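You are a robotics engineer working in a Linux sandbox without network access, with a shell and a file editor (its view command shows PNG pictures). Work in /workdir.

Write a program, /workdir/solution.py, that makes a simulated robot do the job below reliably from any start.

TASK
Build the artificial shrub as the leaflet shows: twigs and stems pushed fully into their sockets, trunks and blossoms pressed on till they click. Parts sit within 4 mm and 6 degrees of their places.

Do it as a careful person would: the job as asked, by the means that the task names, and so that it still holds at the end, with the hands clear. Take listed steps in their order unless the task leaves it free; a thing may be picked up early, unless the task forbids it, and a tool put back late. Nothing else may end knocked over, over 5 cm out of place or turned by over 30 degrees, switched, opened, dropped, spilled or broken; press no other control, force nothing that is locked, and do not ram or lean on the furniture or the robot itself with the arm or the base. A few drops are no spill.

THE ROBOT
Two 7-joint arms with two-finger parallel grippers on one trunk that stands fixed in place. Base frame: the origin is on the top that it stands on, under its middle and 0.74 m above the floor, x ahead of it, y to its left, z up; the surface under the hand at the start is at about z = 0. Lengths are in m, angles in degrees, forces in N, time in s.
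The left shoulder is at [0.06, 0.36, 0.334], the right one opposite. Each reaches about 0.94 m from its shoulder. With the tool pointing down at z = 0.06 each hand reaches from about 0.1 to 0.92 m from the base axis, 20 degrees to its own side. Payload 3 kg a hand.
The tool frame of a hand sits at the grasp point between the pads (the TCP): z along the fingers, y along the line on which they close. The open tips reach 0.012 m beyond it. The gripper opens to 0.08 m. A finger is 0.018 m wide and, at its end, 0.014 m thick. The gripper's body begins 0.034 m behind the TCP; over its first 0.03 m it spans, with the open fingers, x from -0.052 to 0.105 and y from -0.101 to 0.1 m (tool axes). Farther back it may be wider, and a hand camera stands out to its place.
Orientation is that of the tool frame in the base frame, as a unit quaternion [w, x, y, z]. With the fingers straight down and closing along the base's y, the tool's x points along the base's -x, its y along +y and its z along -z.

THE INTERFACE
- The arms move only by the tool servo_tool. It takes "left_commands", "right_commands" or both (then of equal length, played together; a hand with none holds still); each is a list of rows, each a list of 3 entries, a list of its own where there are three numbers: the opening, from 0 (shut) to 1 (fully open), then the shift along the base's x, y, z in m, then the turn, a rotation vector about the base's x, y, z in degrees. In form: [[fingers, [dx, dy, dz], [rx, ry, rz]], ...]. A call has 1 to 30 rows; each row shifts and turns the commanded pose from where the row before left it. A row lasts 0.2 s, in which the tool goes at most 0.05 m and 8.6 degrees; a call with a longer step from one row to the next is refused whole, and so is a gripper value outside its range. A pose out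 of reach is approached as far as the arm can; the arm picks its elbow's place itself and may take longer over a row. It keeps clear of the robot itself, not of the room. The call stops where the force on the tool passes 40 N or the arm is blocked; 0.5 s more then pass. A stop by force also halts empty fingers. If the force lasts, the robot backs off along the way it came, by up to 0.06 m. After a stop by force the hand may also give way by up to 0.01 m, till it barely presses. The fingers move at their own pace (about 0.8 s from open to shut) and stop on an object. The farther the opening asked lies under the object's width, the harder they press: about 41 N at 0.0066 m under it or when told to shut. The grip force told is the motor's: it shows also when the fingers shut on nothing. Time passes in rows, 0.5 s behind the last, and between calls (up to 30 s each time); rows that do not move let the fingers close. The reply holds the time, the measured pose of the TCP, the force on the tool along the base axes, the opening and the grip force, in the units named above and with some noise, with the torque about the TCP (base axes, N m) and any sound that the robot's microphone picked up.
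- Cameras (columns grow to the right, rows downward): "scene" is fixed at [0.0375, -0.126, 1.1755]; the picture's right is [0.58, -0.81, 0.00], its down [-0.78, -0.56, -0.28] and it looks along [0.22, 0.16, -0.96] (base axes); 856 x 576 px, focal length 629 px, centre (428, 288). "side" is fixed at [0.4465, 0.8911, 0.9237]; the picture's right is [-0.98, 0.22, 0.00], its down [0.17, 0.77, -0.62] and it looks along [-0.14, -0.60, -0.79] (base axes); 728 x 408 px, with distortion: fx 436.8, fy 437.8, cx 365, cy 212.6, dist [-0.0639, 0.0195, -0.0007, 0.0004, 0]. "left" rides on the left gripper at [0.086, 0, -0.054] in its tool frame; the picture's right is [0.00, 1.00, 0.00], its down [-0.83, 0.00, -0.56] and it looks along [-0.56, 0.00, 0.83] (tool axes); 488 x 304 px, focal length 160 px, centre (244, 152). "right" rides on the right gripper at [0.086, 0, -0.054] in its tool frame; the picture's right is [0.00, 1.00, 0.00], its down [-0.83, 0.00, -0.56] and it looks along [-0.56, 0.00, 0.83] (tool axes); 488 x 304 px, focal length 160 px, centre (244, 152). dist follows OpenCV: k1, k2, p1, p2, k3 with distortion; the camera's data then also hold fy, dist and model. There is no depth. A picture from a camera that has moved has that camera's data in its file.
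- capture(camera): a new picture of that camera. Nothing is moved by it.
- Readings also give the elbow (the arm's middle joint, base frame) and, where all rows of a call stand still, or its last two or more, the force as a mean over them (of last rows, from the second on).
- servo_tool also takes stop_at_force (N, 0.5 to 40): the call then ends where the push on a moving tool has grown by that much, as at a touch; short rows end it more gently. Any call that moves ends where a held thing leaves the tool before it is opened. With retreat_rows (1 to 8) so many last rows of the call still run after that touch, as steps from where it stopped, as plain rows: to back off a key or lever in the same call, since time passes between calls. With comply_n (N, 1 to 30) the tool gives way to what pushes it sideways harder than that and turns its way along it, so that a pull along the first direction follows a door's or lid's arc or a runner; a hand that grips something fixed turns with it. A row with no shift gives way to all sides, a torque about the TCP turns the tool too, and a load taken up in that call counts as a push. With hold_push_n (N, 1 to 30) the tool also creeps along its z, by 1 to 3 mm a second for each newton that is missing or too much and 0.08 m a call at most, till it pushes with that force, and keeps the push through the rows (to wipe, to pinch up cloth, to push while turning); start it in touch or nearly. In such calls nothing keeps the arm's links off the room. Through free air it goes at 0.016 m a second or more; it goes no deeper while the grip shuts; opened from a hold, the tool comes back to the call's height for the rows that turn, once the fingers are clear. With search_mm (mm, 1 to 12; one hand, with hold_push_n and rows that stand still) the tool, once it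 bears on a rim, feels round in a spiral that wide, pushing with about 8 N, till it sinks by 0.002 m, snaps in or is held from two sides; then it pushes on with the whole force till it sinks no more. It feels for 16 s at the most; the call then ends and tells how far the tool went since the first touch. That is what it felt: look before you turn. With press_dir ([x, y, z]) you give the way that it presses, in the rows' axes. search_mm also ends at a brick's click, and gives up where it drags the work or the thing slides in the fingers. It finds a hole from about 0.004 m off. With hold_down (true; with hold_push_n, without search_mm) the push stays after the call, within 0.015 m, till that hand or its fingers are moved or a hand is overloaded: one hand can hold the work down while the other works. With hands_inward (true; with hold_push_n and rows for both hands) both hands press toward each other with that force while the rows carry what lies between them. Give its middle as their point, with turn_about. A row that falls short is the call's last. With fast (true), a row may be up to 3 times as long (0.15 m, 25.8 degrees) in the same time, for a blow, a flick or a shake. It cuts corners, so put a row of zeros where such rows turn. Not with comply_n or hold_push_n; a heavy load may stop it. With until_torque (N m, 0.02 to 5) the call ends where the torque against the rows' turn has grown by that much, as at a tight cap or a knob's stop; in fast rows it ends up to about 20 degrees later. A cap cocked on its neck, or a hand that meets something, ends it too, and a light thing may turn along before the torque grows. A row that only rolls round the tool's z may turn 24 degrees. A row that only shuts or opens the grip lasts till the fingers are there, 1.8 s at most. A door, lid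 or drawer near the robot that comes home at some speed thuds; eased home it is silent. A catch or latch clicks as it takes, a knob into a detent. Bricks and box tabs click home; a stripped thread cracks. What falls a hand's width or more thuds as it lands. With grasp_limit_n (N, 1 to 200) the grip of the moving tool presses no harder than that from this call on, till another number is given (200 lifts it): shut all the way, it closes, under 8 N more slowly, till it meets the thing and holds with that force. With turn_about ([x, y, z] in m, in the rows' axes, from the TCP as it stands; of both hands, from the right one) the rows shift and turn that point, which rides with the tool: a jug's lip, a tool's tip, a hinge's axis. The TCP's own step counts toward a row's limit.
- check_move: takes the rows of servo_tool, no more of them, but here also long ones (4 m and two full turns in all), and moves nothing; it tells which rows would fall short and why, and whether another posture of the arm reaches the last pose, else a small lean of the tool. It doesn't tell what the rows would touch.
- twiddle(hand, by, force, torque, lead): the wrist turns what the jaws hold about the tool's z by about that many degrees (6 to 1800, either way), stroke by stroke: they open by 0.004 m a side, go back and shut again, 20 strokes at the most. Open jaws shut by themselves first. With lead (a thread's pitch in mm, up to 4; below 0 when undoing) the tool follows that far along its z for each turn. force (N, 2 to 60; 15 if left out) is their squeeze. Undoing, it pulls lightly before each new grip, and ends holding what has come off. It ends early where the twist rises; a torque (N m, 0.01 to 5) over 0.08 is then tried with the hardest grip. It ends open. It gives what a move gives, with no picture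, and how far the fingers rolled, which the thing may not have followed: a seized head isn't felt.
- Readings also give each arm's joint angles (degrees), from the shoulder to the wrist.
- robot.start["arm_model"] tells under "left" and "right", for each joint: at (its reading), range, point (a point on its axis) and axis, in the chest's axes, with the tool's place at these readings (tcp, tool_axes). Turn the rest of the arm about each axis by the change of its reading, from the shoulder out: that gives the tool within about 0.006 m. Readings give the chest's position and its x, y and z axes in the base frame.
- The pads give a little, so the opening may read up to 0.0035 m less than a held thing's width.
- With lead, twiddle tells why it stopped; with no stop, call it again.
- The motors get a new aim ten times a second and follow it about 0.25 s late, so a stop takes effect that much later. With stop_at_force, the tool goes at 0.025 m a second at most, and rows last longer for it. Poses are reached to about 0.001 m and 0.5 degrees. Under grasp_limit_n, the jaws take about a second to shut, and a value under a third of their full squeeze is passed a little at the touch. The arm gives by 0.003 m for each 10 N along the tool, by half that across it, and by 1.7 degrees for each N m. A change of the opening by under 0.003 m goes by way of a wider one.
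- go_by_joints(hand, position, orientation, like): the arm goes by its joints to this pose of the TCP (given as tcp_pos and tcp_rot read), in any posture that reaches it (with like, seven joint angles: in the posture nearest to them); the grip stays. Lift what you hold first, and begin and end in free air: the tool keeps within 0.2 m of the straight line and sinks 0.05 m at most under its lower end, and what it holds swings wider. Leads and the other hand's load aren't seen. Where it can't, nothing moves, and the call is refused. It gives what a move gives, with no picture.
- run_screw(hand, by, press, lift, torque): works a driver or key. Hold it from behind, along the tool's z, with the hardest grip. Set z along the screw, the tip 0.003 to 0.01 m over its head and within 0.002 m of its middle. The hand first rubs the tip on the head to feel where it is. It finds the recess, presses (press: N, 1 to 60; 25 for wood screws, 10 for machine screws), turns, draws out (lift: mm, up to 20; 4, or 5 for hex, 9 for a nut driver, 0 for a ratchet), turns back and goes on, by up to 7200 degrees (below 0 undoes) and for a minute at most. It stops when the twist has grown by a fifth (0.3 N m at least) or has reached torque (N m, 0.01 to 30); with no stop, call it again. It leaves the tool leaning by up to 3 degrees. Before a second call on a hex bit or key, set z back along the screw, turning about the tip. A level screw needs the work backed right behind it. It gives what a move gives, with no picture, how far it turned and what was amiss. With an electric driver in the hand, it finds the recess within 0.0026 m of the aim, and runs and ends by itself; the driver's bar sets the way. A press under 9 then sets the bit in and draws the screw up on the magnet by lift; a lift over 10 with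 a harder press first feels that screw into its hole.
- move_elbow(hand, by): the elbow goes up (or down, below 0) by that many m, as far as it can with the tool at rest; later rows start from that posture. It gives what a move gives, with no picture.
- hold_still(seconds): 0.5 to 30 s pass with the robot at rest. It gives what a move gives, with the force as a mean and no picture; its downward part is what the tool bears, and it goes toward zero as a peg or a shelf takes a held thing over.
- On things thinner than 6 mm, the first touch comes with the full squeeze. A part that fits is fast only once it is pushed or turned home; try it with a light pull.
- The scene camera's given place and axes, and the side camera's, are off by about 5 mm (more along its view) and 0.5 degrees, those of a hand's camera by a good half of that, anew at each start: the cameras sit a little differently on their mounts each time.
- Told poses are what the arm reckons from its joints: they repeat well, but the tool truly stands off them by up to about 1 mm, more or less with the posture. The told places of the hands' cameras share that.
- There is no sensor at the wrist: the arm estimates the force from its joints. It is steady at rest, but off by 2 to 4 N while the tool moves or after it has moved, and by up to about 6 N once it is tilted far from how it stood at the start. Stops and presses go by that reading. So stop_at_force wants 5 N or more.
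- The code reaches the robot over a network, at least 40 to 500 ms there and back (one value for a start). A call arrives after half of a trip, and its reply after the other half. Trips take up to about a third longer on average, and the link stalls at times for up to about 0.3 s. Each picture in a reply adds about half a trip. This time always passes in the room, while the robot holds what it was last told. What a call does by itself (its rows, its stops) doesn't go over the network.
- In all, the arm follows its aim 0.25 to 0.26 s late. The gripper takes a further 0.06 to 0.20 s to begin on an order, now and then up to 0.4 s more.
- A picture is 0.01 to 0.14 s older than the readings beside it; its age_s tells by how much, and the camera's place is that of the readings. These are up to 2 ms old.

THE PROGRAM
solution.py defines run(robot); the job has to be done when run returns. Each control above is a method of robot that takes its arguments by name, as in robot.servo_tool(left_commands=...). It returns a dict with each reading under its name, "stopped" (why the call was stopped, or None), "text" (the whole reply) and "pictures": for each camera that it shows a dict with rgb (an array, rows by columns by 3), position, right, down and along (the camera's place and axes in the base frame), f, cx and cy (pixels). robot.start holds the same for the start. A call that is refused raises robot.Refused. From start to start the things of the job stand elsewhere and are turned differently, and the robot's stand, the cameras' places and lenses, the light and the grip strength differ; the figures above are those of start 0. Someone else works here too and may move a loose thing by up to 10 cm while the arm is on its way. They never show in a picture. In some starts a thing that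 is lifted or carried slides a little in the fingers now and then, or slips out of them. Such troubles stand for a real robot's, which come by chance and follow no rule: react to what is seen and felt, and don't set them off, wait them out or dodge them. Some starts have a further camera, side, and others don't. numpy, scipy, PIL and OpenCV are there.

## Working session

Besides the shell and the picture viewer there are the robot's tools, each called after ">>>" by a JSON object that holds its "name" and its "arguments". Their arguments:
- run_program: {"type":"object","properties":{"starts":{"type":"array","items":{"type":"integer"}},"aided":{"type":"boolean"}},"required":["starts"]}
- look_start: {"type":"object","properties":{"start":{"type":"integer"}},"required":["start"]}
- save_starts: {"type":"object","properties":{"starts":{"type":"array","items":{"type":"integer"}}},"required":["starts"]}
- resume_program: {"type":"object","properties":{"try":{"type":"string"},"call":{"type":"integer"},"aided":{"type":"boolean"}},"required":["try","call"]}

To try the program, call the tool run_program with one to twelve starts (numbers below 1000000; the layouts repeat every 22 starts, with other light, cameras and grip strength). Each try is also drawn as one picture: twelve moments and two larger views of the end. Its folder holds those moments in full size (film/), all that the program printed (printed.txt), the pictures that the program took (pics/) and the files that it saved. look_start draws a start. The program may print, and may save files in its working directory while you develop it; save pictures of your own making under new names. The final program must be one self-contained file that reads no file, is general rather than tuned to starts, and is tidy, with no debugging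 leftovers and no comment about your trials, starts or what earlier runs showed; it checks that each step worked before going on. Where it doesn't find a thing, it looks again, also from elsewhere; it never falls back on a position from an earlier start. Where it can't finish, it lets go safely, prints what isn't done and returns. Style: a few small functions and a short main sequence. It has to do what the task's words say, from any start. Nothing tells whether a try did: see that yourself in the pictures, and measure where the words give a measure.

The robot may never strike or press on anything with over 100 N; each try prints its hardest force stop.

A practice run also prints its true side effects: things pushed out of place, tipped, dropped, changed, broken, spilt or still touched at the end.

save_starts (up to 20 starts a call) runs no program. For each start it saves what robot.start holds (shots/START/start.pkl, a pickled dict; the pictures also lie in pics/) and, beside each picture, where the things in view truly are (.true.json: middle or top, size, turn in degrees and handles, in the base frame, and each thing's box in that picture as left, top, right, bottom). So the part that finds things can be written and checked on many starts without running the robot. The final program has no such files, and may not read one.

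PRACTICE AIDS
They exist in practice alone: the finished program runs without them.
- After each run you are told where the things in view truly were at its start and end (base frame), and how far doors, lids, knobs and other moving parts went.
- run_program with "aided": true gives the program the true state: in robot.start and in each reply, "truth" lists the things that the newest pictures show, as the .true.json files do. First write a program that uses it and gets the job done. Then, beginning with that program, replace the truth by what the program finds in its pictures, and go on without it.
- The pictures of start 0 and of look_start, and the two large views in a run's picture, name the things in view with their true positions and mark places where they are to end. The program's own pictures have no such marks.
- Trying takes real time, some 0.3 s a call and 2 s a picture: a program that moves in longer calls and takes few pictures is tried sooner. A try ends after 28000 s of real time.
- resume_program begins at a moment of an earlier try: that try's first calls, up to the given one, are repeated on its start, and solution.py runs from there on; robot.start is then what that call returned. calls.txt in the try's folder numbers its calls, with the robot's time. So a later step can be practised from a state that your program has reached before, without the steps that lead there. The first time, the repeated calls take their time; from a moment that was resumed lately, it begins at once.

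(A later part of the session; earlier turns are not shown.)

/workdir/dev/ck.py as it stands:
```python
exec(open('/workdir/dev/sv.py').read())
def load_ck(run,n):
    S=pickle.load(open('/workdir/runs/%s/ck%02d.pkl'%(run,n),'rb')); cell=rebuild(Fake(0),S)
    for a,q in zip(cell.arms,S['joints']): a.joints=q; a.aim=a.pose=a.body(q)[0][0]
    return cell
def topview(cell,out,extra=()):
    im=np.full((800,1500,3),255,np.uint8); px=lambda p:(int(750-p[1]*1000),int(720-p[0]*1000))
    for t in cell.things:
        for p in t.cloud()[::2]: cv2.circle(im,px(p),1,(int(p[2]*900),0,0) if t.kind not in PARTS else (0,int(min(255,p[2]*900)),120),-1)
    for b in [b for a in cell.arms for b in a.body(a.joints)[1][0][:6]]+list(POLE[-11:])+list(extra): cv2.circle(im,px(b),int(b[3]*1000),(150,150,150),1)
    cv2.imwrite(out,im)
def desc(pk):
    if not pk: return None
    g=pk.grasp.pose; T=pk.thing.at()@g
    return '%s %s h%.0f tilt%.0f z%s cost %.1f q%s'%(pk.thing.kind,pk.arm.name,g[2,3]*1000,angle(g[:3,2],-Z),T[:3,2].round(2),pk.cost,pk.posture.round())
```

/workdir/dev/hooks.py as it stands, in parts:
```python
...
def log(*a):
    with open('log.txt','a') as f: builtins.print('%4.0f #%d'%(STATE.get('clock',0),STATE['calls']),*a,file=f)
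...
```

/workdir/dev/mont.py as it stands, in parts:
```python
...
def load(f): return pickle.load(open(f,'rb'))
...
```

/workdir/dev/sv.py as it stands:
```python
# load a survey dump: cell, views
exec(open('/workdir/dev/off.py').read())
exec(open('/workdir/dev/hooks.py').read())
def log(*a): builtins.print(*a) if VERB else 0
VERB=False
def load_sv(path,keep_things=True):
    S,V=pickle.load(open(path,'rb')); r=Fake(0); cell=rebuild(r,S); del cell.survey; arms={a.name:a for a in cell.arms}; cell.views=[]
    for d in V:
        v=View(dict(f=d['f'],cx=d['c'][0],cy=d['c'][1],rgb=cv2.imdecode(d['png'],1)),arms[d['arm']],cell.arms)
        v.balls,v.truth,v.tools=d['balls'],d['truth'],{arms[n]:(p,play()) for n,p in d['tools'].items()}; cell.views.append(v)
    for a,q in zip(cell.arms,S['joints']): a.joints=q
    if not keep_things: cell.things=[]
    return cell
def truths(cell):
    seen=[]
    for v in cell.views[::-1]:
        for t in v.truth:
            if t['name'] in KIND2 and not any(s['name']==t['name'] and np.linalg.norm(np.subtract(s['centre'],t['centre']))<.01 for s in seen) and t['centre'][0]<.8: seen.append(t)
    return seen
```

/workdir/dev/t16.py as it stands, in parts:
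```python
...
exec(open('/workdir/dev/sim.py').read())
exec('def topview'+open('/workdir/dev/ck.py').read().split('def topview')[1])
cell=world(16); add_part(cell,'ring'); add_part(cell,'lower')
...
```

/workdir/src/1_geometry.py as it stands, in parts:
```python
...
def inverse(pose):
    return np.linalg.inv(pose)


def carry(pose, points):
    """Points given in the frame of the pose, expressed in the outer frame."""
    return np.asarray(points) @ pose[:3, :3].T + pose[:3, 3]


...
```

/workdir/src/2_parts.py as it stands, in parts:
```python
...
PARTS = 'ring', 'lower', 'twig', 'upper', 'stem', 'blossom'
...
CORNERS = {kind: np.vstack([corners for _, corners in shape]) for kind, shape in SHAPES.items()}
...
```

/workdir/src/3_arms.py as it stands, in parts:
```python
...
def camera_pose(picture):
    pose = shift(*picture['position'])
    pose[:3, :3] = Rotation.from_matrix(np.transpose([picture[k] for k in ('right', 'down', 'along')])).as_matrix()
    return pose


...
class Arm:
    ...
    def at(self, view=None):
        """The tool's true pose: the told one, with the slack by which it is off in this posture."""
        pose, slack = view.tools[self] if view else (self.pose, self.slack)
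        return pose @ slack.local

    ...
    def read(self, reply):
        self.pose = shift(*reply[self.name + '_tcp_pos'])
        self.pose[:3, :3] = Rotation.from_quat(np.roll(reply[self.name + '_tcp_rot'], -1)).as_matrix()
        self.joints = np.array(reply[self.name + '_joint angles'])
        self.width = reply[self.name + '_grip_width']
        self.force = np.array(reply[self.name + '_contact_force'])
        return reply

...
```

>>> {"name": "run_program", "arguments": {"starts": [66,74,81,60,61,69,73,80,62,64,78,79]}}

```text
start 66: the program ran to its end; ended at 1066 s after 682 calls; force stops 0; side effects: none; picture: runs/039_start66/film.png
truly, at the start (base frame, m): green moss ring middle [0.166, -0.014, 0.008], turned -78.0 degrees; leafy twig middle [0.276, 0.627, 0.076], turned 117.0 degrees; leafy twig middle [0.508, 0.479, 0.076], turned -49.0 degrees; leafy twig middle [0.174, 0.223, 0.076], turned -148.0 degrees; leafy twig middle [0.522, 0.302, 0.076], turned -122.0 degrees; flower stem middle [0.459, 0.13, 0.045], turned -5.0 degrees; flower stem middle [0.43, -0.064, 0.045], turned -137.0 degrees; flower stem middle [0.182, -0.15, 0.045], turned -169.0 degrees; long lower trunk middle [0.18, 0.461, 0.053], turned -130.0 degrees; short upper trunk middle [0.155, 0.08, 0.04], turned 21.0 degrees; pink camellia blossom middle [0.275, -0.002, 0.015], turned -133.0 degrees; pink camellia blossom middle [0.299, -0.199, 0.015], turned 135.0 degrees; pink camellia blossom middle [0.046, -0.23, 0.015], turned 132.0 degrees; leaflet middle [0.615, -0.193, 0.133], turned -88.0 degrees; stem block middle [0.382, -0.095, 0.013], turned -93.0 degrees; twig block middle [0.37, 0.42, 0.013], turned -90.0 degrees
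truly, at the end (base frame, m): green moss ring middle [0.32, 0.149, 0.074], turned -114.0 degrees; leafy twig middle [0.397, 0.151, 0.179], turned -88.0 degrees; leafy twig middle [0.32, 0.236, 0.136], turned -65.0 degrees; leafy twig middle [0.243, 0.149, 0.179], turned -90.0 degrees; leafy twig middle [0.321, 0.064, 0.136], turned 176.0 degrees; flower stem middle [0.32, 0.199, 0.214], turned 35.0 degrees; flower stem middle [0.321, 0.101, 0.214], turned -178.0 degrees; flower stem middle [0.32, 0.15, 0.253], turned -120.0 degrees; long lower trunk middle [0.32, 0.15, 0.111], turned 90.0 degrees; short upper trunk middle [0.32, 0.15, 0.188], turned 91.0 degrees; pink camellia blossom middle [0.32, 0.15, 0.303], turned -103.0 degrees; pink camellia blossom middle [0.319, 0.238, 0.246], turned -71.0 degrees; pink camellia blossom middle [0.321, 0.062, 0.246], turned 33.0 degrees
Setback: the lower is not where it was.
The shrub is built.

start 74: the program ran to its end; ended at 751 s after 606 calls; force stops 0; side effects: none; picture: runs/039_start74/film.png
truly, at the start (base frame, m): green moss ring middle [0.215, -0.073, 0.008], turned 131.0 degrees; leafy twig middle [0.219, 0.634, 0.076], turned -56.0 degrees; leafy twig middle [0.555, 0.515, 0.076], turned -59.0 degrees; leafy twig middle [0.458, 0.092, 0.076], turned 172.0 degrees; leafy twig middle [0.386, 0.338, 0.076], turned 11.0 degrees; flower stem middle [0.298, 0.021, 0.045], turned 81.0 degrees; flower stem middle [0.361, -0.334, 0.045], turned -148.0 degrees; flower stem middle [0.416, -0.044, 0.045], turned -4.0 degrees; long lower trunk middle [0.129, 0.491, 0.053], turned 152.0 degrees; short upper trunk middle [0.152, 0.074, 0.04], turned -121.0 degrees; pink camellia blossom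 middle [0.173, 0.179, 0.015], turned -56.0 degrees; pink camellia blossom middle [0.136, -0.251, 0.015], turned -134.0 degrees; pink camellia blossom middle [0.179, -0.173, 0.015], turned -85.0 degrees; leaflet middle [0.604, -0.195, 0.133], turned -89.0 degrees; stem block middle [0.328, -0.082, 0.013], turned -96.0 degrees; weighted white planter middle [0.32, 0.15, 0.04], turned -90.0 degrees
truly, at the end (base frame, m): green moss ring middle [0.32, 0.15, 0.074], turned -178.0 degrees; leafy twig middle [0.32, 0.064, 0.137], turned -2.0 degrees; leafy twig middle [0.321, 0.236, 0.136], turned -115.0 degrees; leafy twig middle [0.243, 0.151, 0.179], turned 83.0 degrees; leafy twig middle [0.397, 0.149, 0.179], turned 68.0 degrees; flower stem middle [0.321, 0.199, 0.214], turned 108.0 degrees; flower stem middle [0.32, 0.15, 0.253], turned -135.0 degrees; flower stem middle [0.319, 0.101, 0.214], turned -31.0 degrees; long lower trunk middle [0.32, 0.15, 0.111], turned 90.0 degrees; short upper trunk middle [0.32, 0.15, 0.188], turned -91.0 degrees; pink camellia blossom middle [0.318, 0.062, 0.246], turned -73.0 degrees; pink camellia blossom middle [0.32, 0.15, 0.303], turned -124.0 degrees; pink camellia blossom middle [0.321, 0.238, 0.246], turned -26.0 degrees
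The shrub is built.

start 81: the program ran to its end; ended at 998 s after 610 calls; force stops 0; side effects: none; picture: runs/039_start81/film.png
truly, at the start (base frame, m): green moss ring middle [0.276, -0.51, 0.008], turned -68.0 degrees; leafy twig middle [0.385, 0.253, 0.086], turned -45.0 degrees; leafy twig middle [0.385, 0.161, 0.086], turned -45.0 degrees; leafy twig middle [0.385, 0.069, 0.086], turned -45.0 degrees; leafy twig middle [0.447, -0.186, 0.076], turned -1.0 degrees; flower stem middle [0.36, -0.302, 0.055], turned -45.0 degrees; flower stem middle [0.444, -0.426, 0.045], turned 58.0 degrees; flower stem middle [0.251, -0.376, 0.045], turned 107.0 degrees; long lower trunk middle [0.164, -0.044, 0.053], turned 98.0 degrees; short upper trunk middle [0.273, 0.275, 0.04], turned -113.0 degrees; pink camellia blossom middle [0.18, -0.476, 0.015], turned 128.0 degrees; pink camellia blossom middle [0.206, -0.162, 0.015], turned -154.0 degrees; pink camellia blossom middle [0.184, -0.271, 0.015], turned -16.0 degrees; twig block middle [0.385, 0.115, 0.013], turned -90.0 degrees; stem block middle [0.36, -0.39, 0.013], turned -90.0 degrees; weighted white planter middle [0.32, -0.15, 0.04], turned -90.0 degrees
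truly, at the end (base frame, m): green moss ring middle [0.319, -0.15, 0.074], turned 2.0 degrees; leafy twig middle [0.397, -0.151, 0.179], turned -90.0 degrees; leafy twig middle [0.321, -0.064, 0.136], turned -17.0 degrees; leafy twig middle [0.319, -0.236, 0.136], turned -148.0 degrees; leafy twig middle [0.243, -0.149, 0.179], turned 18.0 degrees; flower stem middle [0.32, -0.101, 0.214], turned 7.0 degrees; flower stem middle [0.32, -0.199, 0.214], turned 73.0 degrees; flower stem middle [0.32, -0.15, 0.253], turned 180.0 degrees; long lower trunk middle [0.32, -0.15, 0.111], turned 89.0 degrees; short upper trunk middle [0.32, -0.15, 0.188], turned -90.0 degrees; pink camellia blossom middle [0.32, -0.15, 0.303], turned -97.0 degrees; pink camellia blossom middle [0.319, -0.238, 0.246], turned -173.0 degrees; pink camellia blossom middle [0.32, -0.062, 0.246], turned 29.0 degrees
The shrub is built.

start 60: the program ran to its end; ended at 944 s after 615 calls; force stops 0; side effects: none; picture: runs/039_start60/film.png
truly, at the start (base frame, m): green moss ring middle [0.198, -0.107, 0.008], turned 94.0 degrees; leafy twig middle [0.421, 0.425, 0.076], turned -49.0 degrees; leafy twig middle [0.367, 0.294, 0.086], turned -47.0 degrees; leafy twig middle [0.364, 0.202, 0.086], turned -47.0 degrees; leafy twig middle [0.36, 0.11, 0.086], turned -47.0 degrees; flower stem middle [0.197, -0.505, 0.045], turned -4.0 degrees; flower stem middle [0.367, -0.273, 0.055], turned -40.0 degrees; flower stem middle [0.304, -0.518, 0.045], turned -135.0 degrees; long lower trunk middle [0.152, 0.117, 0.053], turned 114.0 degrees; short upper trunk middle [0.463, 0.178, 0.04], turned -78.0 degrees; pink camellia blossom middle [0.27, -0.195, 0.015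], turned -82.0 degrees; pink camellia blossom middle [0.177, -0.42, 0.015], turned -49.0 degrees; pink camellia blossom middle [0.076, -0.214, 0.015], turned -110.0 degrees; leaflet middle [0.563, -0.433, 0.133], turned -95.0 degrees; stem block middle [0.367, -0.273, 0.013], turned -85.0 degrees; twig block middle [0.365, 0.248, 0.013], turned -92.0 degrees
truly, at the end (base frame, m): green moss ring middle [0.32, -0.05, 0.074], turned 119.0 degrees; leafy twig middle [0.243, -0.048, 0.179], turned -132.0 degrees; leafy twig middle [0.397, -0.051, 0.179], turned -90.0 degrees; leafy twig middle [0.321, 0.036, 0.136], turned -5.0 degrees; leafy twig middle [0.32, -0.136, 0.136], turned -115.0 degrees; flower stem middle [0.32, -0.05, 0.253], turned 134.0 degrees; flower stem middle [0.32, -0.001, 0.214], turned 17.0 degrees; flower stem middle [0.32, -0.099, 0.214], turned -63.0 degrees; long lower trunk middle [0.32, -0.05, 0.111], turned 89.0 degrees; short upper trunk middle [0.32, -0.05, 0.188], turned -90.0 degrees; pink camellia blossom middle [0.321, 0.038, 0.246], turned -173.0 degrees; pink camellia blossom middle [0.32, -0.138, 0.246], turned 26.0 degrees; pink camellia blossom middle [0.32, -0.05, 0.303], turned -74.0 degrees
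Setback: the blossom is not where it was.
The shrub is built.

start 61: the program ran to its end; ended at 1088 s after 660 calls; force stops 0; side effects: none; picture: runs/039_start61/film.png
truly, at the start (base frame, m): green moss ring middle [0.139, -0.087, 0.008], turned 62.0 degrees; leafy twig middle [0.376, 0.613, 0.076], turned 3.0 degrees; leafy twig middle [0.584, 0.461, 0.076], turned -141.0 degrees; leafy twig middle [0.486, 0.338, 0.086], turned -64.0 degrees; leafy twig middle [0.457, 0.251, 0.086], turned -64.0 degrees; flower stem middle [0.178, 0.039, 0.045], turned 178.0 degrees; flower stem middle [0.412, -0.095, 0.045], turned -111.0 degrees; flower stem middle [0.411, -0.268, 0.045], turned 113.0 degrees; long lower trunk middle [0.14, 0.144, 0.053], turned 146.0 degrees; short upper trunk middle [0.21, 0.538, 0.04], turned -139.0 degrees; pink camellia blossom middle [0.275, -0.013, 0.015], turned -107.0 degrees; pink camellia blossom middle [0.287, -0.359, 0.015], turned 117.0 degrees; pink camellia blossom middle [0.066, -0.226, 0.015], turned 46.0 degrees; leaflet middle [0.585, -0.192, 0.133], turned -88.0 degrees; twig block middle [0.501, 0.382, 0.013], turned -109.0 degrees; stem block middle [0.356, -0.075, 0.013], turned -90.0 degrees
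truly, at the end (base frame, m): green moss ring middle [0.335, 0.142, 0.074], turned 44.0 degrees; leafy twig middle [0.307, 0.061, 0.136], turned 177.0 degrees; leafy twig middle [0.361, 0.224, 0.136], turned -83.0 degrees; leafy twig middle [0.407, 0.118, 0.179], turned -105.0 degrees; leafy twig middle [0.26, 0.167, 0.179], turned 93.0 degrees; flower stem middle [0.318, 0.096, 0.214], turned 126.0 degrees; flower stem middle [0.349, 0.189, 0.214], turned -126.0 degrees; flower stem middle [0.334, 0.143, 0.253], turned 127.0 degrees; long lower trunk middle [0.334, 0.143, 0.111], turned 72.0 degrees; short upper trunk middle [0.334, 0.143, 0.188], turned 71.0 degrees; pink camellia blossom middle [0.334, 0.143, 0.303], turned -28.0 degrees; pink camellia blossom middle [0.362, 0.226, 0.246], turned -43.0 degrees; pink camellia blossom middle [0.306, 0.059, 0.246], turned 116.0 degrees
Setback: the stem is not where it was.
Setback: the planter is not where it was.
The shrub is built.

start 69: the program ran to its end; ended at 935 s after 707 calls; force stops 0; side effects: none; picture: runs/039_start69/film.png
truly, at the start (base frame, m): green moss ring middle [0.275, -0.426, 0.008], turned 79.0 degrees; leafy twig middle [0.377, 0.462, 0.076], turned -50.0 degrees; leafy twig middle [0.352, 0.246, 0.086], turned -51.0 degrees; leafy twig middle [0.462, 0.122, 0.076], turned -90.0 degrees; leafy twig middle [0.144, 0.024, 0.076], turned 60.0 degrees; flower stem middle [0.267, -0.255, 0.045], turned 129.0 degrees; flower stem middle [0.073, -0.206, 0.045], turned -151.0 degrees; flower stem middle [0.368, -0.452, 0.045], turned 173.0 degrees; long lower trunk middle [0.073, 0.218, 0.053], turned -115.0 degrees; short upper trunk middle [0.44, -0.012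, 0.04], turned 26.0 degrees; pink camellia blossom middle [0.464, -0.127, 0.015], turned -38.0 degrees; pink camellia blossom middle [0.175, -0.142, 0.015], turned 171.0 degrees; pink camellia blossom middle [0.197, -0.532, 0.015], turned 74.0 degrees; leaflet middle [0.599, -0.411, 0.133], turned -98.0 degrees; stem block middle [0.386, -0.32, 0.013], turned -104.0 degrees; weighted white planter middle [0.32, -0.05, 0.04], turned -90.0 degrees
truly, at the end (base frame, m): green moss ring middle [0.319, -0.05, 0.074], turned 169.0 degrees; leafy twig middle [0.243, -0.05, 0.179], turned -111.0 degrees; leafy twig middle [0.319, 0.036, 0.136], turned 5.0 degrees; leafy twig middle [0.321, -0.136, 0.136], turned -114.0 degrees; leafy twig middle [0.397, -0.05, 0.179], turned 49.0 degrees; flower stem middle [0.32, -0.099, 0.214], turned 136.0 degrees; flower stem middle [0.32, -0.05, 0.253], turned -119.0 degrees; flower stem middle [0.32, -0.001, 0.214], turned -179.0 degrees; long lower trunk middle [0.32, -0.05, 0.111], turned 90.0 degrees; short upper trunk middle [0.32, -0.05, 0.188], turned 90.0 degrees; pink camellia blossom middle [0.32, 0.038, 0.246], turned -124.0 degrees; pink camellia blossom middle [0.32, -0.138, 0.246], turned 176.0 degrees; pink camellia blossom middle [0.32, -0.05, 0.303], turned -139.0 degrees
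Setback: the lower is not in the fingers as it was.
The shrub is built.

start 73: the program ran to its end; ended at 832 s after 646 calls; force stops 0; side effects: none; picture: runs/039_start73/film.png
truly, at the start (base frame, m): green moss ring middle [0.443, -0.117, 0.008], turned 105.0 degrees; leafy twig middle [0.536, 0.578, 0.076], turned -173.0 degrees; leafy twig middle [0.357, 0.456, 0.086], turned -52.0 degrees; leafy twig middle [0.459, 0.092, 0.076], turned 161.0 degrees; leafy twig middle [0.119, 0.139, 0.076], turned -28.0 degrees; flower stem middle [0.255, -0.119, 0.045], turned 156.0 degrees; flower stem middle [0.447, -0.02, 0.045], turned 104.0 degrees; flower stem middle [0.39, -0.303, 0.045], turned 100.0 degrees; long lower trunk middle [0.115, 0.491, 0.033], turned -40.0 degrees; short upper trunk middle [0.444, 0.203, 0.04], turned -66.0 degrees; pink camellia blossom middle [0.16, -0.254, 0.015], turned 45.0 degrees; pink camellia blossom middle [0.458, -0.214, 0.015], turned -90.0 degrees; pink camellia blossom middle [0.16, 0.036, 0.015], turned 98.0 degrees; leaflet middle [0.619, -0.202, 0.133], turned -92.0 degrees; weighted white planter middle [0.32, 0.15, 0.04], turned -90.0 degrees; twig block middle [0.351, 0.411, 0.013], turned -97.0 degrees
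truly, at the end (base frame, m): green moss ring middle [0.32, 0.149, 0.074], turned 111.0 degrees; leafy twig middle [0.321, 0.236, 0.136], turned 163.0 degrees; leafy twig middle [0.397, 0.15, 0.179], turned 7.0 degrees; leafy twig middle [0.32, 0.064, 0.136], turned 65.0 degrees; leafy twig middle [0.243, 0.151, 0.179], turned 18.0 degrees; flower stem middle [0.32, 0.199, 0.214], turned -34.0 degrees; flower stem middle [0.32, 0.15, 0.253], turned -150.0 degrees; flower stem middle [0.32, 0.101, 0.214], turned 100.0 degrees; long lower trunk middle [0.32, 0.15, 0.111], turned -90.0 degrees; short upper trunk middle [0.32, 0.15, 0.188], turned -90.0 degrees; pink camellia blossom middle [0.32, 0.15, 0.303], turned 65.0 degrees; pink camellia blossom middle [0.32, 0.238, 0.246], turned -113.0 degrees; pink camellia blossom middle [0.32, 0.062, 0.246], turned 178.0 degrees
Setback: the stem is not where it was.
The shrub is built.

start 80: the program ran to its end; ended at 1234 s after 687 calls; force stops 0; side effects: none; picture: runs/039_start80/film.png
truly, at the start (base frame, m): green moss ring middle [0.54, -0.059, 0.008], turned -152.0 degrees; leafy twig middle [0.533, 0.356, 0.076], turned 71.0 degrees; leafy twig middle [0.168, 0.474, 0.076], turned -64.0 degrees; leafy twig middle [0.388, 0.273, 0.076], turned -16.0 degrees; leafy twig middle [0.497, 0.073, 0.076], turned 35.0 degrees; flower stem middle [0.431, -0.069, 0.045], turned -89.0 degrees; flower stem middle [0.201, -0.286, 0.045], turned -170.0 degrees; flower stem middle [0.362, -0.278, 0.045], turned 119.0 degrees; long lower trunk middle [0.2, 0.308, 0.053], turned 94.0 degrees; short upper trunk middle [0.147, 0.201, 0.04], turned 109.0 degrees; pink camellia blossom middle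 [0.3, -0.437, 0.015], turned 51.0 degrees; pink camellia blossom middle [0.181, 0.098, 0.015], turned 9.0 degrees; pink camellia blossom middle [0.151, -0.065, 0.015], turned -105.0 degrees; leaflet middle [0.599, -0.329, 0.133], turned -90.0 degrees; twig block middle [0.348, 0.307, 0.013], turned -91.0 degrees; stem block middle [0.344, -0.151, 0.013], turned -86.0 degrees
truly, at the end (base frame, m): green moss ring middle [0.32, 0.05, 0.074], turned -132.0 degrees; leafy twig middle [0.32, 0.136, 0.136], turned 147.0 degrees; leafy twig middle [0.397, 0.05, 0.179], turned 91.0 degrees; leafy twig middle [0.243, 0.05, 0.179], turned 131.0 degrees; leafy twig middle [0.321, -0.036, 0.136], turned -32.0 degrees; flower stem middle [0.319, 0.099, 0.214], turned -42.0 degrees; flower stem middle [0.32, 0.05, 0.253], turned -149.0 degrees; flower stem middle [0.321, 0.001, 0.214], turned 137.0 degrees; long lower trunk middle [0.32, 0.05, 0.111], turned 90.0 degrees; short upper trunk middle [0.32, 0.05, 0.188], turned 91.0 degrees; pink camellia blossom middle [0.322, -0.038, 0.246], turned 131.0 degrees; pink camellia blossom middle [0.32, 0.05, 0.303], turned -45.0 degrees; pink camellia blossom middle [0.318, 0.138, 0.246], turned -26.0 degrees
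Setback: the fingers did not close on the twig as they should.
Setback: there is no free way for the left arm.
The shrub is built.

start 62: the program ran to its end; ended at 869 s after 622 calls; force stops 0; side effects: none; picture: runs/039_start62/film.png
truly, at the start (base frame, m): green moss ring middle [0.213, -0.274, 0.008], turned 94.0 degrees; leafy twig middle [0.258, 0.522, 0.076], turned 138.0 degrees; leafy twig middle [0.43, 0.38, 0.086], turned -47.0 degrees; leafy twig middle [0.428, 0.288, 0.086], turned -47.0 degrees; leafy twig middle [0.457, 0.052, 0.076], turned 94.0 degrees; flower stem middle [0.156, 0.039, 0.045], turned -37.0 degrees; flower stem middle [0.237, -0.12, 0.045], turned 44.0 degrees; flower stem middle [0.378, -0.374, 0.045], turned -59.0 degrees; long lower trunk middle [0.115, 0.2, 0.053], turned 46.0 degrees; short upper trunk middle [0.258, 0.223, 0.04], turned 56.0 degrees; pink camellia blossom middle [0.439, -0.125, 0.015], turned 108.0 degrees; pink camellia blossom middle [0.088, -0.222, 0.015], turned -83.0 degrees; pink camellia blossom middle [0.241, -0.36, 0.015], turned 162.0 degrees; leaflet middle [0.62, -0.262, 0.133], turned -92.0 degrees; stem block middle [0.36, -0.19, 0.013], turned -90.0 degrees; leaflet middle [0.896, 0.4, 0.133], turned 90.0 degrees
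truly, at the end (base frame, m): green moss ring middle [0.321, 0.049, 0.074], turned 57.0 degrees; leafy twig middle [0.397, 0.05, 0.179], turned -97.0 degrees; leafy twig middle [0.32, -0.036, 0.136], turned 5.0 degrees; leafy twig middle [0.243, 0.05, 0.179], turned 131.0 degrees; leafy twig middle [0.321, 0.136, 0.136], turned 115.0 degrees; flower stem middle [0.32, 0.05, 0.253], turned 14.0 degrees; flower stem middle [0.319, 0.001, 0.214], turned 35.0 degrees; flower stem middle [0.321, 0.099, 0.214], turned 156.0 degrees; long lower trunk middle [0.32, 0.05, 0.111], turned 90.0 degrees; short upper trunk middle [0.32, 0.05, 0.188], turned -91.0 degrees; pink camellia blossom middle [0.321, 0.138, 0.246], turned -17.0 degrees; pink camellia blossom middle [0.319, -0.038, 0.246], turned -24.0 degrees; pink camellia blossom middle [0.32, 0.05, 0.303], turned -165.0 degrees
The shrub is built.

start 64: the program ran to its end; ended at 1058 s after 601 calls; force stops 0; side effects: none; picture: runs/039_start64/film.png
truly, at the start (base frame, m): green moss ring middle [0.142, -0.578, 0.008], turned -39.0 degrees; leafy twig middle [0.345, 0.287, 0.076], turned 62.0 degrees; leafy twig middle [0.597, 0.161, 0.076], turned -141.0 degrees; leafy twig middle [0.407, 0.034, 0.076], turned -9.0 degrees; leafy twig middle [0.14, -0.094, 0.076], turned -100.0 degrees; flower stem middle [0.336, -0.367, 0.045], turned -175.0 degrees; flower stem middle [0.108, -0.215, 0.045], turned 164.0 degrees; flower stem middle [0.392, -0.458, 0.032], turned 149.0 degrees; long lower trunk middle [0.111, 0.187, 0.022], turned -112.0 degrees; short upper trunk middle [0.308, 0.11, 0.04], turned 66.0 degrees; pink camellia blossom middle [0.206, -0.253, 0.015], turned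 -11.0 degrees; pink camellia blossom middle [0.281, -0.453, 0.015], turned -123.0 degrees; pink camellia blossom middle [0.356, -0.602, 0.015], turned 5.0 degrees; leaflet middle [0.578, -0.363, 0.133], turned -90.0 degrees; stem block middle [0.4, -0.385, 0.013], turned -73.0 degrees; weighted white planter middle [0.32, -0.15, 0.04], turned -90.0 degrees
truly, at the end (base frame, m): green moss ring middle [0.32, -0.15, 0.074], turned 62.0 degrees; leafy twig middle [0.32, -0.064, 0.136], turned 33.0 degrees; leafy twig middle [0.243, -0.151, 0.179], turned -19.0 degrees; leafy twig middle [0.32, -0.236, 0.136], turned -147.0 degrees; leafy twig middle [0.397, -0.15, 0.179], turned -111.0 degrees; flower stem middle [0.32, -0.15, 0.253], turned -105.0 degrees; flower stem middle [0.32, -0.101, 0.214], turned -173.0 degrees; flower stem middle [0.319, -0.199, 0.214], turned -8.0 degrees; long lower trunk middle [0.32, -0.15, 0.111], turned -90.0 degrees; short upper trunk middle [0.32, -0.15, 0.188], turned 90.0 degrees; pink camellia blossom middle [0.32, -0.062, 0.246], turned 76.0 degrees; pink camellia blossom middle [0.32, -0.15, 0.303], turned -32.0 degrees; pink camellia blossom middle [0.319, -0.238, 0.246], turned 29.0 degrees
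The shrub is built.

start 78: the program ran to its end; ended at 1509 s after 902 calls; force stops 0; side effects: none; picture: runs/039_start78/film.png
truly, at the start (base frame, m): green moss ring middle [0.325, -0.46, 0.008], turned 90.0 degrees; leafy twig middle [0.221, 0.408, 0.076], turned -25.0 degrees; leafy twig middle [0.435, 0.28, 0.076], turned 47.0 degrees; leafy twig middle [0.407, 0.113, 0.076], turned 97.0 degrees; leafy twig middle [0.49, -0.005, 0.076], turned -162.0 degrees; flower stem middle [0.123, -0.093, 0.045], turned -99.0 degrees; flower stem middle [0.227, -0.364, 0.045], turned -179.0 degrees; flower stem middle [0.398, -0.282, 0.045], turned 153.0 degrees; long lower trunk middle [0.094, 0.212, 0.053], turned -60.0 degrees; short upper trunk middle [0.186, 0.149, 0.04], turned 89.0 degrees; pink camellia blossom middle [0.249, -0.199, 0.015], turned 132.0 degrees; pink camellia blossom middle [0.068, -0.174, 0.015], turned 8.0 degrees; pink camellia blossom middle [0.167, -0.18, 0.015], turned 83.0 degrees; leaflet middle [0.592, -0.379, 0.133], turned -93.0 degrees; weighted white planter middle [0.32, -0.05, 0.04], turned -90.0 degrees; stem block middle [0.353, -0.279, 0.013], turned -85.0 degrees
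truly, at the end (base frame, m): green moss ring middle [0.32, -0.05, 0.074], turned -173.0 degrees; leafy twig middle [0.283, 0.435, 0.023], turned -59.0 degrees; leafy twig middle [0.243, -0.05, 0.179], turned 63.0 degrees; leafy twig middle [0.32, -0.136, 0.136], turned 65.0 degrees; leafy twig middle [0.321, 0.036, 0.136], turned -33.0 degrees; flower stem middle [0.123, -0.093, 0.045], turned -99.0 degrees; flower stem middle [0.227, -0.364, 0.045], turned -179.0 degrees; flower stem middle [0.398, -0.282, 0.045], turned 153.0 degrees; long lower trunk middle [0.32, -0.05, 0.111], turned -90.0 degrees; short upper trunk middle [0.186, 0.149, 0.04], turned 89.0 degrees; pink camellia blossom middle [0.57, 0.131, 0.015], turned -173.0 degrees; pink camellia blossom middle [0.068, -0.174, 0.015], turned 8.0 degrees; pink camellia blossom middle [0.569, 0.281, 0.015], turned 165.0 degrees
Setback: the fingers did not close on the twig as they should.
Setback: no twig can be got at.
Setback: no twig can be got at.
Setback: no twig can be got at.
Setback: no twig can be got at.
Setback: no twig can be got at.
Setback: no twig can be got at.
Setback: no twig can be got at.
Setback: no twig can be got at.
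Setback: no twig can be got at.
Setback: no twig can be got at.
Setback: no twig can be got at.
Setback: no twig can be got at.
Setback: no twig can be got at.
Setback: no twig can be got at.
Setback: no twig can be got at.
Not put on: twig, upper, stem, stem, stem, blossom, blossom, blossom.

start 79: the program ran to its end; ended at 823 s after 613 calls; force stops 0; side effects: none; picture: runs/039_start79/film.png
truly, at the start (base frame, m): green moss ring middle [0.229, -0.369, 0.008], turned -117.0 degrees; leafy twig middle [0.536, 0.48, 0.076], turned -144.0 degrees; leafy twig middle [0.508, 0.36, 0.086], turned -47.0 degrees; leafy twig middle [0.335, 0.198, 0.076], turned 170.0 degrees; leafy twig middle [0.46, 0.071, 0.076], turned 68.0 degrees; flower stem middle [0.305, -0.108, 0.045], turned 95.0 degrees; flower stem middle [0.285, -0.249, 0.045], turned -76.0 degrees; flower stem middle [0.409, -0.362, 0.045], turned 159.0 degrees; long lower trunk middle [0.231, 0.442, 0.053], turned -45.0 degrees; short upper trunk middle [0.214, 0.081, 0.04], turned 74.0 degrees; pink camellia blossom middle [0.438, -0.241, 0.015], turned -85.0 degrees; pink camellia blossom middle [0.159, -0.055, 0.015], turned -30.0 degrees; pink camellia blossom middle [0.047, -0.207, 0.015], turned -161.0 degrees; leaflet middle [0.612, -0.303, 0.133], turned -90.0 degrees; weighted white planter middle [0.32, 0.05, 0.04], turned -90.0 degrees; stem block middle [0.36, -0.19, 0.013], turned -90.0 degrees
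truly, at the end (base frame, m): green moss ring middle [0.321, 0.049, 0.074], turned 170.0 degrees; leafy twig middle [0.243, 0.051, 0.179], turned -111.0 degrees; leafy twig middle [0.321, 0.136, 0.136], turned -66.0 degrees; leafy twig middle [0.397, 0.05, 0.179], turned 117.0 degrees; leafy twig middle [0.319, -0.036, 0.136], turned -6.0 degrees; flower stem middle [0.32, 0.05, 0.253], turned 75.0 degrees; flower stem middle [0.321, 0.001, 0.214], turned -72.0 degrees; flower stem middle [0.319, 0.099, 0.214], turned 136.0 degrees; long lower trunk middle [0.32, 0.05, 0.111], turned -90.0 degrees; short upper trunk middle [0.32, 0.05, 0.188], turned 91.0 degrees; pink camellia blossom middle [0.319, 0.138, 0.246], turned 141.0 degrees; pink camellia blossom middle [0.321, -0.038, 0.246], turned -175.0 degrees; pink camellia blossom middle [0.32, 0.05, 0.303], turned -32.0 degrees
The shrub is built.
```

```bash
cd /workdir; cat > dev/sb.sh <<'E'
#!/bin/bash
# show context of setbacks: run [before] [after]
grep -v "  seat \|    push" runs/$1/log.txt | grep -m${4:-3} -B${2:-12} -A${3:-3} "Setback" | cut -c1-220
E
bash dev/sb.sh 039_start78 14 30 1; echo; bash dev/sb.sh 039_start80 14 3 1; echo;  bash dev/sb.sh 039_start61 25 3
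```

```text
 491 #295   in hand [ 0.3  0.1 -1.2 -0.2 -0.5  0.4]
 491 #295     settle planter [0.57]
 491 #295   measured 0.68 [-2.8 -1.7 49.3] tilt 0.9 grip [-0.1  0.1 -0.5 -0.3 -0.7  0.3]
 493 #297   measured 0.70 [ 0.6 -0.3 32.8] tilt 0.2 grip [-0.1  0.1 -0.7 -0.3 -0.6  0.3]
 495 #299   measured 0.71 [ 0.6 -0.2 24.1] tilt 0.2 grip [-0.1  0.1 -0.8 -0.3 -0.5  0.4]
 505 #307   ended at -0.3 F 6.5 False
 508 #310     settle twig [0.73]
 508 #310   seated 0.73 [-0.   0.2  0.4  1.6  1.3  3.7]
 508 #310 CHECKPOINT 7 call 310
 508 #310 PICK twig [0.221 0.409 0.   ] left tilt -45 h 137 cost 2.4 [ 0.8 -0.   0.6]
 518 #315 off left [-118.  -87.   83.  157.   56.  128.  -39.] [-117.  -80.   82.  158.   55.  123.  -36.]
 518 #316     settle twig [0.54 0.53 0.54 0.54 0.55]
 522 #319     settle twig [0.7]
 523 #320   width 0.0179 F [-0.5  2.7  0.7]
 523 #320 Setback: the fingers did not close on the twig as they should.
 580 #360 SURVEY 2 16 views
 580 #360     settle planter [0.58]
 580 #360     settle twig [0.02]
 580 #360     settle stem [0.65]
 580 #360     settle blossom [0.76]
 580 #360     settle blossom [0.72]
 580 #360     settle stem [0.66]
 580 #360     settle stem [0.72]
 580 #360     settle blossom [0.73]
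 580 #360     settle twig block [0.83]
 580 #360     settle stem block [0.77]
 580 #360     settle upper [0.76]
 580 #360     settle trunk block [0.86]
 580 #360     settle twig [0.5  0.5  0.5  0.18 0.22 0.22 0.2  0.21 0.17 0.5  0.5  0.5  0.5 ]
 580 #360     settle twig [0.61]
 580 #360     settle twig [0.63]
 580 #360     settle ring [0.45 0.45 0.44 0.44 0.46]
 580 #360     settle lower [0.59]
 580 #360    confirm twig [0.55]
 580 #360     settle twig [0.56 0.3  0.26]
 580 #360 CHECKPOINT 8 call 360
 580 #360 Setback: no twig can be got at.
 646 #397 SURVEY 3 16 views
 646 #397     settle planter [0.59]
 646 #397     settle stem [0.58]
 646 #397     settle blossom [0.79]
 646 #397     settle blossom [0.75]
 646 #397     settle stem [0.63]
 646 #397     settle stem [0.77]
 646 #397     settle blossom [0.74]

 454 #247     settle twig [0.76]
 454 #247   in hand [ 0.7  0.3 -1.2  0.3 -0.3 -0.1]
 454 #247     settle planter [0.62]
 454 #247   measured 0.68 [-0.4  0.9 50.1] tilt 0.3 grip [-0.1  0.1 -0.2 -0.  -0.4 -0.2]
 456 #249   measured 0.69 [-0.1 -0.3 32. ] tilt 0.1 grip [-0.   0.2 -0.4  0.1 -0.2 -0.2]
 458 #251   measured 0.69 [-0.4  0.4 24.7] tilt 0.0 grip [ 0.   0.2 -0.6  0.1 -0.2 -0.2]
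 471 #260   ended at -1.0 F 5.8 False
 474 #263     settle twig [0.71]
 474 #263   seated 0.71 [ 0.1  0.1  0.1  1.9 -1.6 -5.7]
 474 #263 CHECKPOINT 6 call 263
 474 #263 PICK twig [ 0.168  0.475 -0.   ] left tilt 45 h 137 cost 2.2 [0.8 0.  0.6]
 494 #272     settle twig [0.4  0.41 0.4  0.41 0.4 ]
 498 #275     settle twig [0.45 0.44 0.44 0.44 0.44]
 501 #276   width 0.0179 F [-1.   0.7 -1.3]
 501 #276 Setback: the fingers did not close on the twig as they should.
 583 #324 SURVEY 2 16 views
 583 #324     settle planter [0.55 0.55 0.55 0.55 0.55]
 583 #324     settle blossom [0.73]

 506 #305   measured 0.75 [-0.3 -1.6 50.4] tilt 0.4 grip [-0.  -0.1 -0.2 -0.1 -0.3  0.1]
 508 #307   measured 0.78 [ 0.1  0.2 31.9] tilt 0.2 grip [-0.  -0.1 -0.2 -0.1 -0.2  0.1]
 510 #309   measured 0.78 [ 0.4  0.2 24.2] tilt 0.1 grip [-0.  -0.1 -0.3 -0.1 -0.1  0.2]
 520 #317   ended at -0.3 F 5.0 False
 524 #320     settle stem [0.78]
 524 #320   seated 0.78 [ 0.  -0.2  0.7 -0.4  2.5  2.9]
 524 #320 CHECKPOINT 9 call 320
 524 #320 PICK stem [ 0.411 -0.268  0.   ] left tilt 0 h 81 cost -0.4 [ 0. -0.  1.]
 533 #324     settle stem [0.76]
 537 #327     settle stem [0.84]
 539 #328   width 0.0096 F [ 0.2 -0.3  1.1]
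 542 #331     settle stem [0.67]
 542 #331   in hand [ 1.3 -0.3 -1.2 -0.4 -0.4  0.2]
 547 #334     settle stem [0.52 0.78]
 547 #334   in hand [  0.6  -0.2  -0.4  -0.6  -0.1 -10.6]
 547 #334     settle planter [0.54 0.54 0.54 0.54 0.54]
 547 #334   measured 0.68 [ 1.1  1.2 50.4] tilt 0.8 grip [ 0.  -0.  -0.  -0.1  0.1 -0.1]
 550 #336   measured 0.68 [-0.6 -0.  32.8] tilt 0.2 grip [ 0.  -0.  -0.  -0.1  0.2 -0.1]
 552 #338   measured 0.67 [-0.6 -0.2 24.1] tilt 0.2 grip [ 0.  -0.  -0.1 -0.1  0.2 -0.1]
 562 #346   ended at 0.5 F 6.6 False
 566 #349     settle stem [0.81]
 566 #349   seated 0.81 [ 0.  -0.2 -0.3  0.2  0.2  0.3]
 566 #349 CHECKPOINT 10 call 349
 566 #349 PICK stem [0.178 0.039 0.   ] left tilt -15 h 81 cost -0.2 [-0.  -0.7  0.7]
 575 #354     settle stem [0.]
 575 #354 Setback: the stem is not where it was.
 639 #394 SURVEY 2 16 views
 639 #394     settle planter [0.59]
 639 #394     settle blossom [0.6]
--
 639 #394     settle lower [0.68]
 639 #394     settle upper [0.73]
 639 #394    confirm blossom [0.56]
 639 #394     settle blossom [0.57 0.39]
 639 #394    confirm stem [0.58]
 639 #394     settle stem [0.57 0.43]
 639 #394 CHECKPOINT 11 call 394
 639 #394 PICK stem [0.09  0.066 0.005] left tilt 15 h 86 cost 1.2 None
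 668 #402     settle stem [0.69]
 672 #405     settle stem [0.71]
 675 #406   width 0.0096 F [-0.1 -1.3 -0.6]
 678 #409     settle stem [0.67]
 678 #409   in hand [-0.1 -0.4  0.1 -0.6  0.6 -0.8]
 678 #409 ASIDE stem [[-0.0, -0.0, 1.0], [0.57, 0.15, 0.0]] 12
 700 #419     settle stem [0.86]
 700 #419 CHECKPOINT 12 call 419
 700 #419 PICK stem [0.568 0.15  0.   ] left tilt 15 h 81 cost -0.4 [-0.  -0.7  0.7]
 705 #422     settle stem [0.86]
 709 #425     settle stem [0.9]
 710 #426   width 0.0096 F [-0.5 -2.5  1.8]
 714 #429     settle stem [0.84]
 714 #429   in hand [-0.3 -0.3 -0.  -0.6 -0.1  0.2]
 727 #435     settle stem [0.65]
 727 #435   in hand [-0.2 -0.5 -0.2 -1.   0.1  0.3]
 727 #435     settle planter [0.07]
 727 #435 Setback: the planter is not where it was.
 729 #436 ASIDE stem [[0.0, 0.0, 1.0], [0.57, 0.179, -0.0]] 12
 740 #441       reply servo_tool stopped in row 12 (left hand): the force on the tool changed by as much as was asked; the commanded pose now lies on the row's line, as far along as the tool got
 743 #444     settle stem [0.83]
```

```bash
cd /workdir; grep -h -A8 "PICK twig.* h 137" runs/03[2-9]*/log.txt | grep "PICK\|width" | cut -c1-120; grep -h -A8 "PICK twig.*tilt -\?[346][05] h 133" runs/03[2-9]*/log.txt | grep "PICK\|width" | cut -c1-120; sed -n 394,436p runs/039_start61/calls.txt | tr '\n' ';'; ls runs/039_start61/pics | tr '\n' ' ' | cut -c1-1500; ls runs/039_start61/film
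```

```text
   0 #251 PICK twig [0.214 0.492 0.   ] left tilt -30 h 137 cost 2.5 [0.8 0.  0.6]
 382 #262   width 0.027 F [ 0.3 -1.4 -1.4]
 563 #360 PICK twig [0.221 0.408 0.   ] left tilt -45 h 137 cost 2.4 [ 0.8 -0.   0.6]
 640 #414 PICK twig [0.222 0.408 0.   ] left tilt 45 h 137 cost 2.5 [ 0.8 -0.   0.6]
 661 #424   width 0.0279 F [2.5 2.4 0. ]
 391 #249 PICK twig [ 0.168  0.475 -0.   ] left tilt 45 h 137 cost 2.1 [ 0.8 -0.   0.6]
 416 #264   width 0.0273 F [-0.3 -1.3 -0.1]
 508 #310 PICK twig [0.221 0.409 0.   ] left tilt -45 h 137 cost 2.4 [ 0.8 -0.   0.6]
 523 #320   width 0.0179 F [-0.5  2.7  0.7]
 474 #263 PICK twig [ 0.168  0.475 -0.   ] left tilt 45 h 137 cost 2.2 [0.8 0.  0.6]
 501 #276   width 0.0179 F [-1.   0.7 -1.3]
 583 #324 PICK twig [0.174 0.47  0.005] left tilt 60 h 133 cost 1.0 [0.8 0.  0.6]
 622 #334   width 0.0192 F [-1.2  0.  -0.2]
394 639.6 s capture;395 655.2 s go_by_joints;396 657.1 s go_by_joints;397 658.1 s servo_tool;398 661.9 s go_by_joints;399 664.1 s go_by_joints;400 666.5 s go_by_joints;401 668.3 s go_by_joints;402 668.7 s capture;403 670.7 s servo_tool;404 672.4 s servo_tool;405 672.9 s capture;406 674.6 s servo_tool;407 675.9 s servo_tool;408 677.5 s servo_tool;409 678.0 s capture;410 683.0 s go_by_joints;411 685.7 s go_by_joints;412 688.0 s go_by_joints;413 691.3 s go_by_joints;414 692.6 s go_by_joints;415 693.7 s servo_tool;416 697.0 s servo_tool;417 698.7 s servo_tool;418 700.4 s servo_tool;419 700.8 s capture;420 703.7 s servo_tool;421 705.1 s go_by_joints;422 705.5 s capture;423 706.9 s servo_tool;424 708.6 s servo_tool;425 709.0 s capture;426 710.5 s servo_tool;427 711.8 s servo_tool;428 713.6 s servo_tool;429 713.9 s capture;430 716.9 s go_by_joints;431 719.6 s go_by_joints;432 721.6 s go_by_joints;433 725.5 s go_by_joints;434 727.4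 s go_by_joints;435 727.9 s capture;436 729.3 s servo_tool;000_left.json 000_left.png 000_right.json 000_right.png 000_scene.json 000_scene.png 000_side.json 000_side.png 009_left.json 009_left.png 013_left.json 013_left.png 015_left.json 015_left.png 017_left.json 017_left.png 021_left.json 021_left.png 024_left.json 024_left.png 026_left.json 026_left.png 029_left.json 029_left.png 033_right.json 033_right.png 035_right.json 035_right.png 039_right.json 039_right.png 041_right.json 041_right.png 045_right.json 045_right.png 047_right.json 047_right.png 050_right.json 050_right.png 052_right.json 052_right.png 056_right.json 056_right.png 059_right.json 059_right.png 064_right.json 064_right.png 072_left.json 072_left.png 075_left.json 075_left.png 077_left.json 077_left.png 081_left.json 081_left.png 084_left.json 084_left.png 089_left.json 089_left.png 094_left.json 094_left.png 096_left.json 096_left.png 098_left.json 098_left.png 112_left.json 112_left.png 123_right.json 123_right.png 126_right.json 126_right.png 130_right.json 130_right.png 134_right.json 134_right.png 136_right.json 136_right.png 138_right.json 138_right.png 150_right.json 150_right.png 159_left.json 159_left.png 162_left.json 162_left.png 166_left.json 166_left.png 170_left.json 170_left.png 172_left.json 172_left.png 174_left.json 174_left.png 188_left.json 188_left.png 194_left.json 194_left.png 197_left.json 197_left.png 201_left.json 201_left.png 207_left.json 207_left.png 209_left.json 209_left.png 211_left.json 211_left.png 224_left.json 224_left.png 23
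00_0s.png
01_35s.png
02_98s.png
03_126s.png
04_183s.png
05_261s.png
06_361s.png
07_497s.png
08_691s.png
09_816s.png
10_959s.png
11_1088s.png
```

View /workdir/runs/039_start61/film.png

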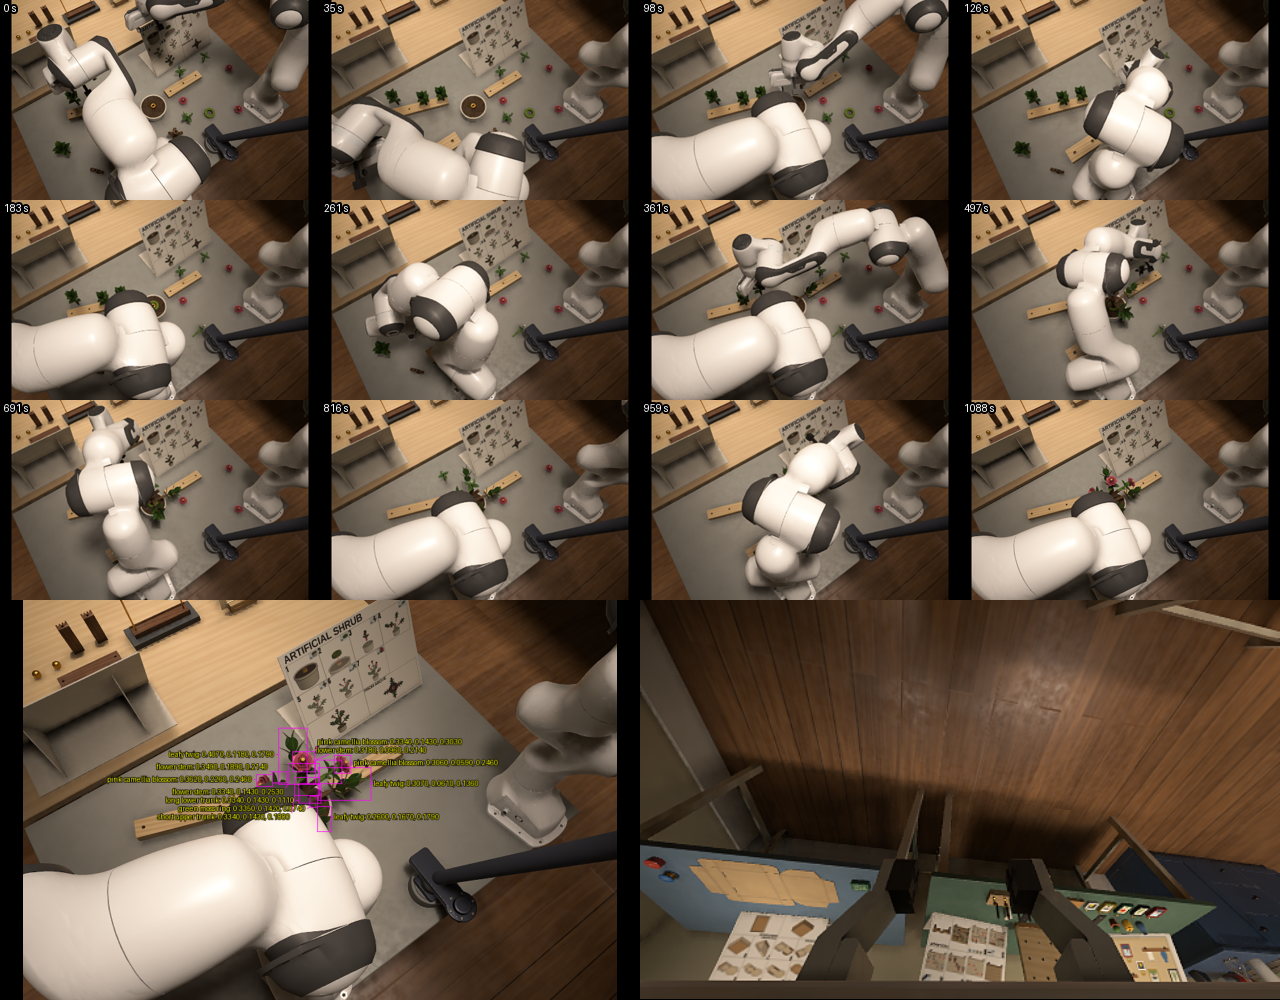

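```bash
cd /workdir; export OMP_NUM_THREADS=1 OPENBLAS_NUM_THREADS=1; cat > dev/ov.py <<'E'
# overlay of a checkpoint's things on the program's pictures: run ck calls...
exec(open('/workdir/dev/ck.py').read())
import sys
run=sys.argv[1]; cell=load_ck(run,int(sys.argv[2])); ims=[]
for c in sys.argv[3:]:
    f=glob.glob(f'/workdir/runs/{run}/pics/{int(c):03d}_*.json')[0]; J=json.load(open(f)); im=cv2.imread(f[:-4]+'png'); arm=cell.arms['right' in f]
    T=camera_pose(J)
    im=cv2.resize((255*(im/255)**.6).astype(np.uint8),None,fx=1.5,fy=1.5)
    for t in cell.things:
        if t.kind in PARTS or t.kind=='planter':
            p=carry(inverse(T),carry(t.at(),CORNERS[t.kind])); p=p[p[:,2]>.02]
            for u in (np.array([J['cx'],J['cy']])+J['f']*p[:,:2]/p[:,2:])*1.5: cv2.circle(im,tuple(u.astype(int)),1,(255,255,0),-1)
    cv2.putText(im,c,(5,20),0,.7,(0,255,255),2); ims.append(im)
ims+=[0*ims[0]]*(len(ims)%2)
cv2.imwrite('/workdir/tmp/ov.png',np.vstack([np.hstack(ims[i:i+2]) for i in range(0,len(ims),2)]))
E
python3 dev/ov.py 039_start61 11 402 405 409 419 429 435
```

```text
Traceback (most recent call last):
  File "/workdir/dev/ov.py", line 6, in <module>
    f=glob.glob(f'/workdir/runs/{run}/pics/{int(c):03d}_*.json')[0]; J=json.load(open(f)); im=cv2.imread(f[:-4]+'png'); arm=cell.arms['right' in f]
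      ~~~~~~~~~~~~~~~~~~~~~~~~~~~~~~~~~~~~~~~~~~~~~~~~~~~~~~~~~~^^^
IndexError: list index out of range
```

View /workdir/tmp/ov.png

```text
The path /workdir/tmp/ov.png does not exist. Please provide a valid path.
```

```bash
cd /workdir; ls runs/039_start61/pics | grep png | tr '\n' ' ' | cut -c900-2500; du -sh runs/039_start61; df -h /workdir | tail -1
```

```text
98_left.png 303_left.png 306_left.png 310_left.png 314_left.png 316_left.png 318_left.png 329_left.png 333_left.png 336_left.png 341_left.png 345_left.png 347_left.png 349_left.png 361_left.png 365_left.png 368_left.png 372_left.png 375_left.png 377_left.png 380_left.png 391_left.png 396_left.png 404_left.png 407_left.png 409_left.png 412_left.png 414_left.png 416_left.png 419_left.png 421_left.png 424_right.png 426_right.png 428_right.png 430_right.png 432_right.png 434_right.png 436_right.png 438_right.png 447_left.png 450_left.png 454_left.png 465_left.png 468_left.png 471_left.png 475_left.png 481_left.png 491_left.png 497_left.png 499_left.png 501_left.png 504_left.png 507_left.png 509_left.png 511_left.png 513_left.png 516_right.png 518_right.png 520_right.png 522_right.png 524_right.png 527_right.png 529_right.png 531_right.png 538_left.png 541_left.png 545_left.png 549_left.png 551_left.png 553_left.png 564_left.png 569_left.png 572_left.png 576_left.png 580_left.png 582_left.png 584_left.png 595_left.png 604_left.png 607_left.png 611_left.png 615_left.png 617_left.png 619_left.png 629_left.png 639_left.png 642_left.png 646_left.png 649_left.png 651_left.png 653_left.png 665_left.png 672_left.png 675_left.png 680_left.png 683_left.png 685_left.png 688_left.png 691_left.png 694_left.png 697_right.png 699_right.png 701_right.png 704_right.png 706_right.png 708_right.png 710_right.png 712_right.png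 
61M	runs/039_start61
/dev/vda        252G  4.6G   77G   6% /
```

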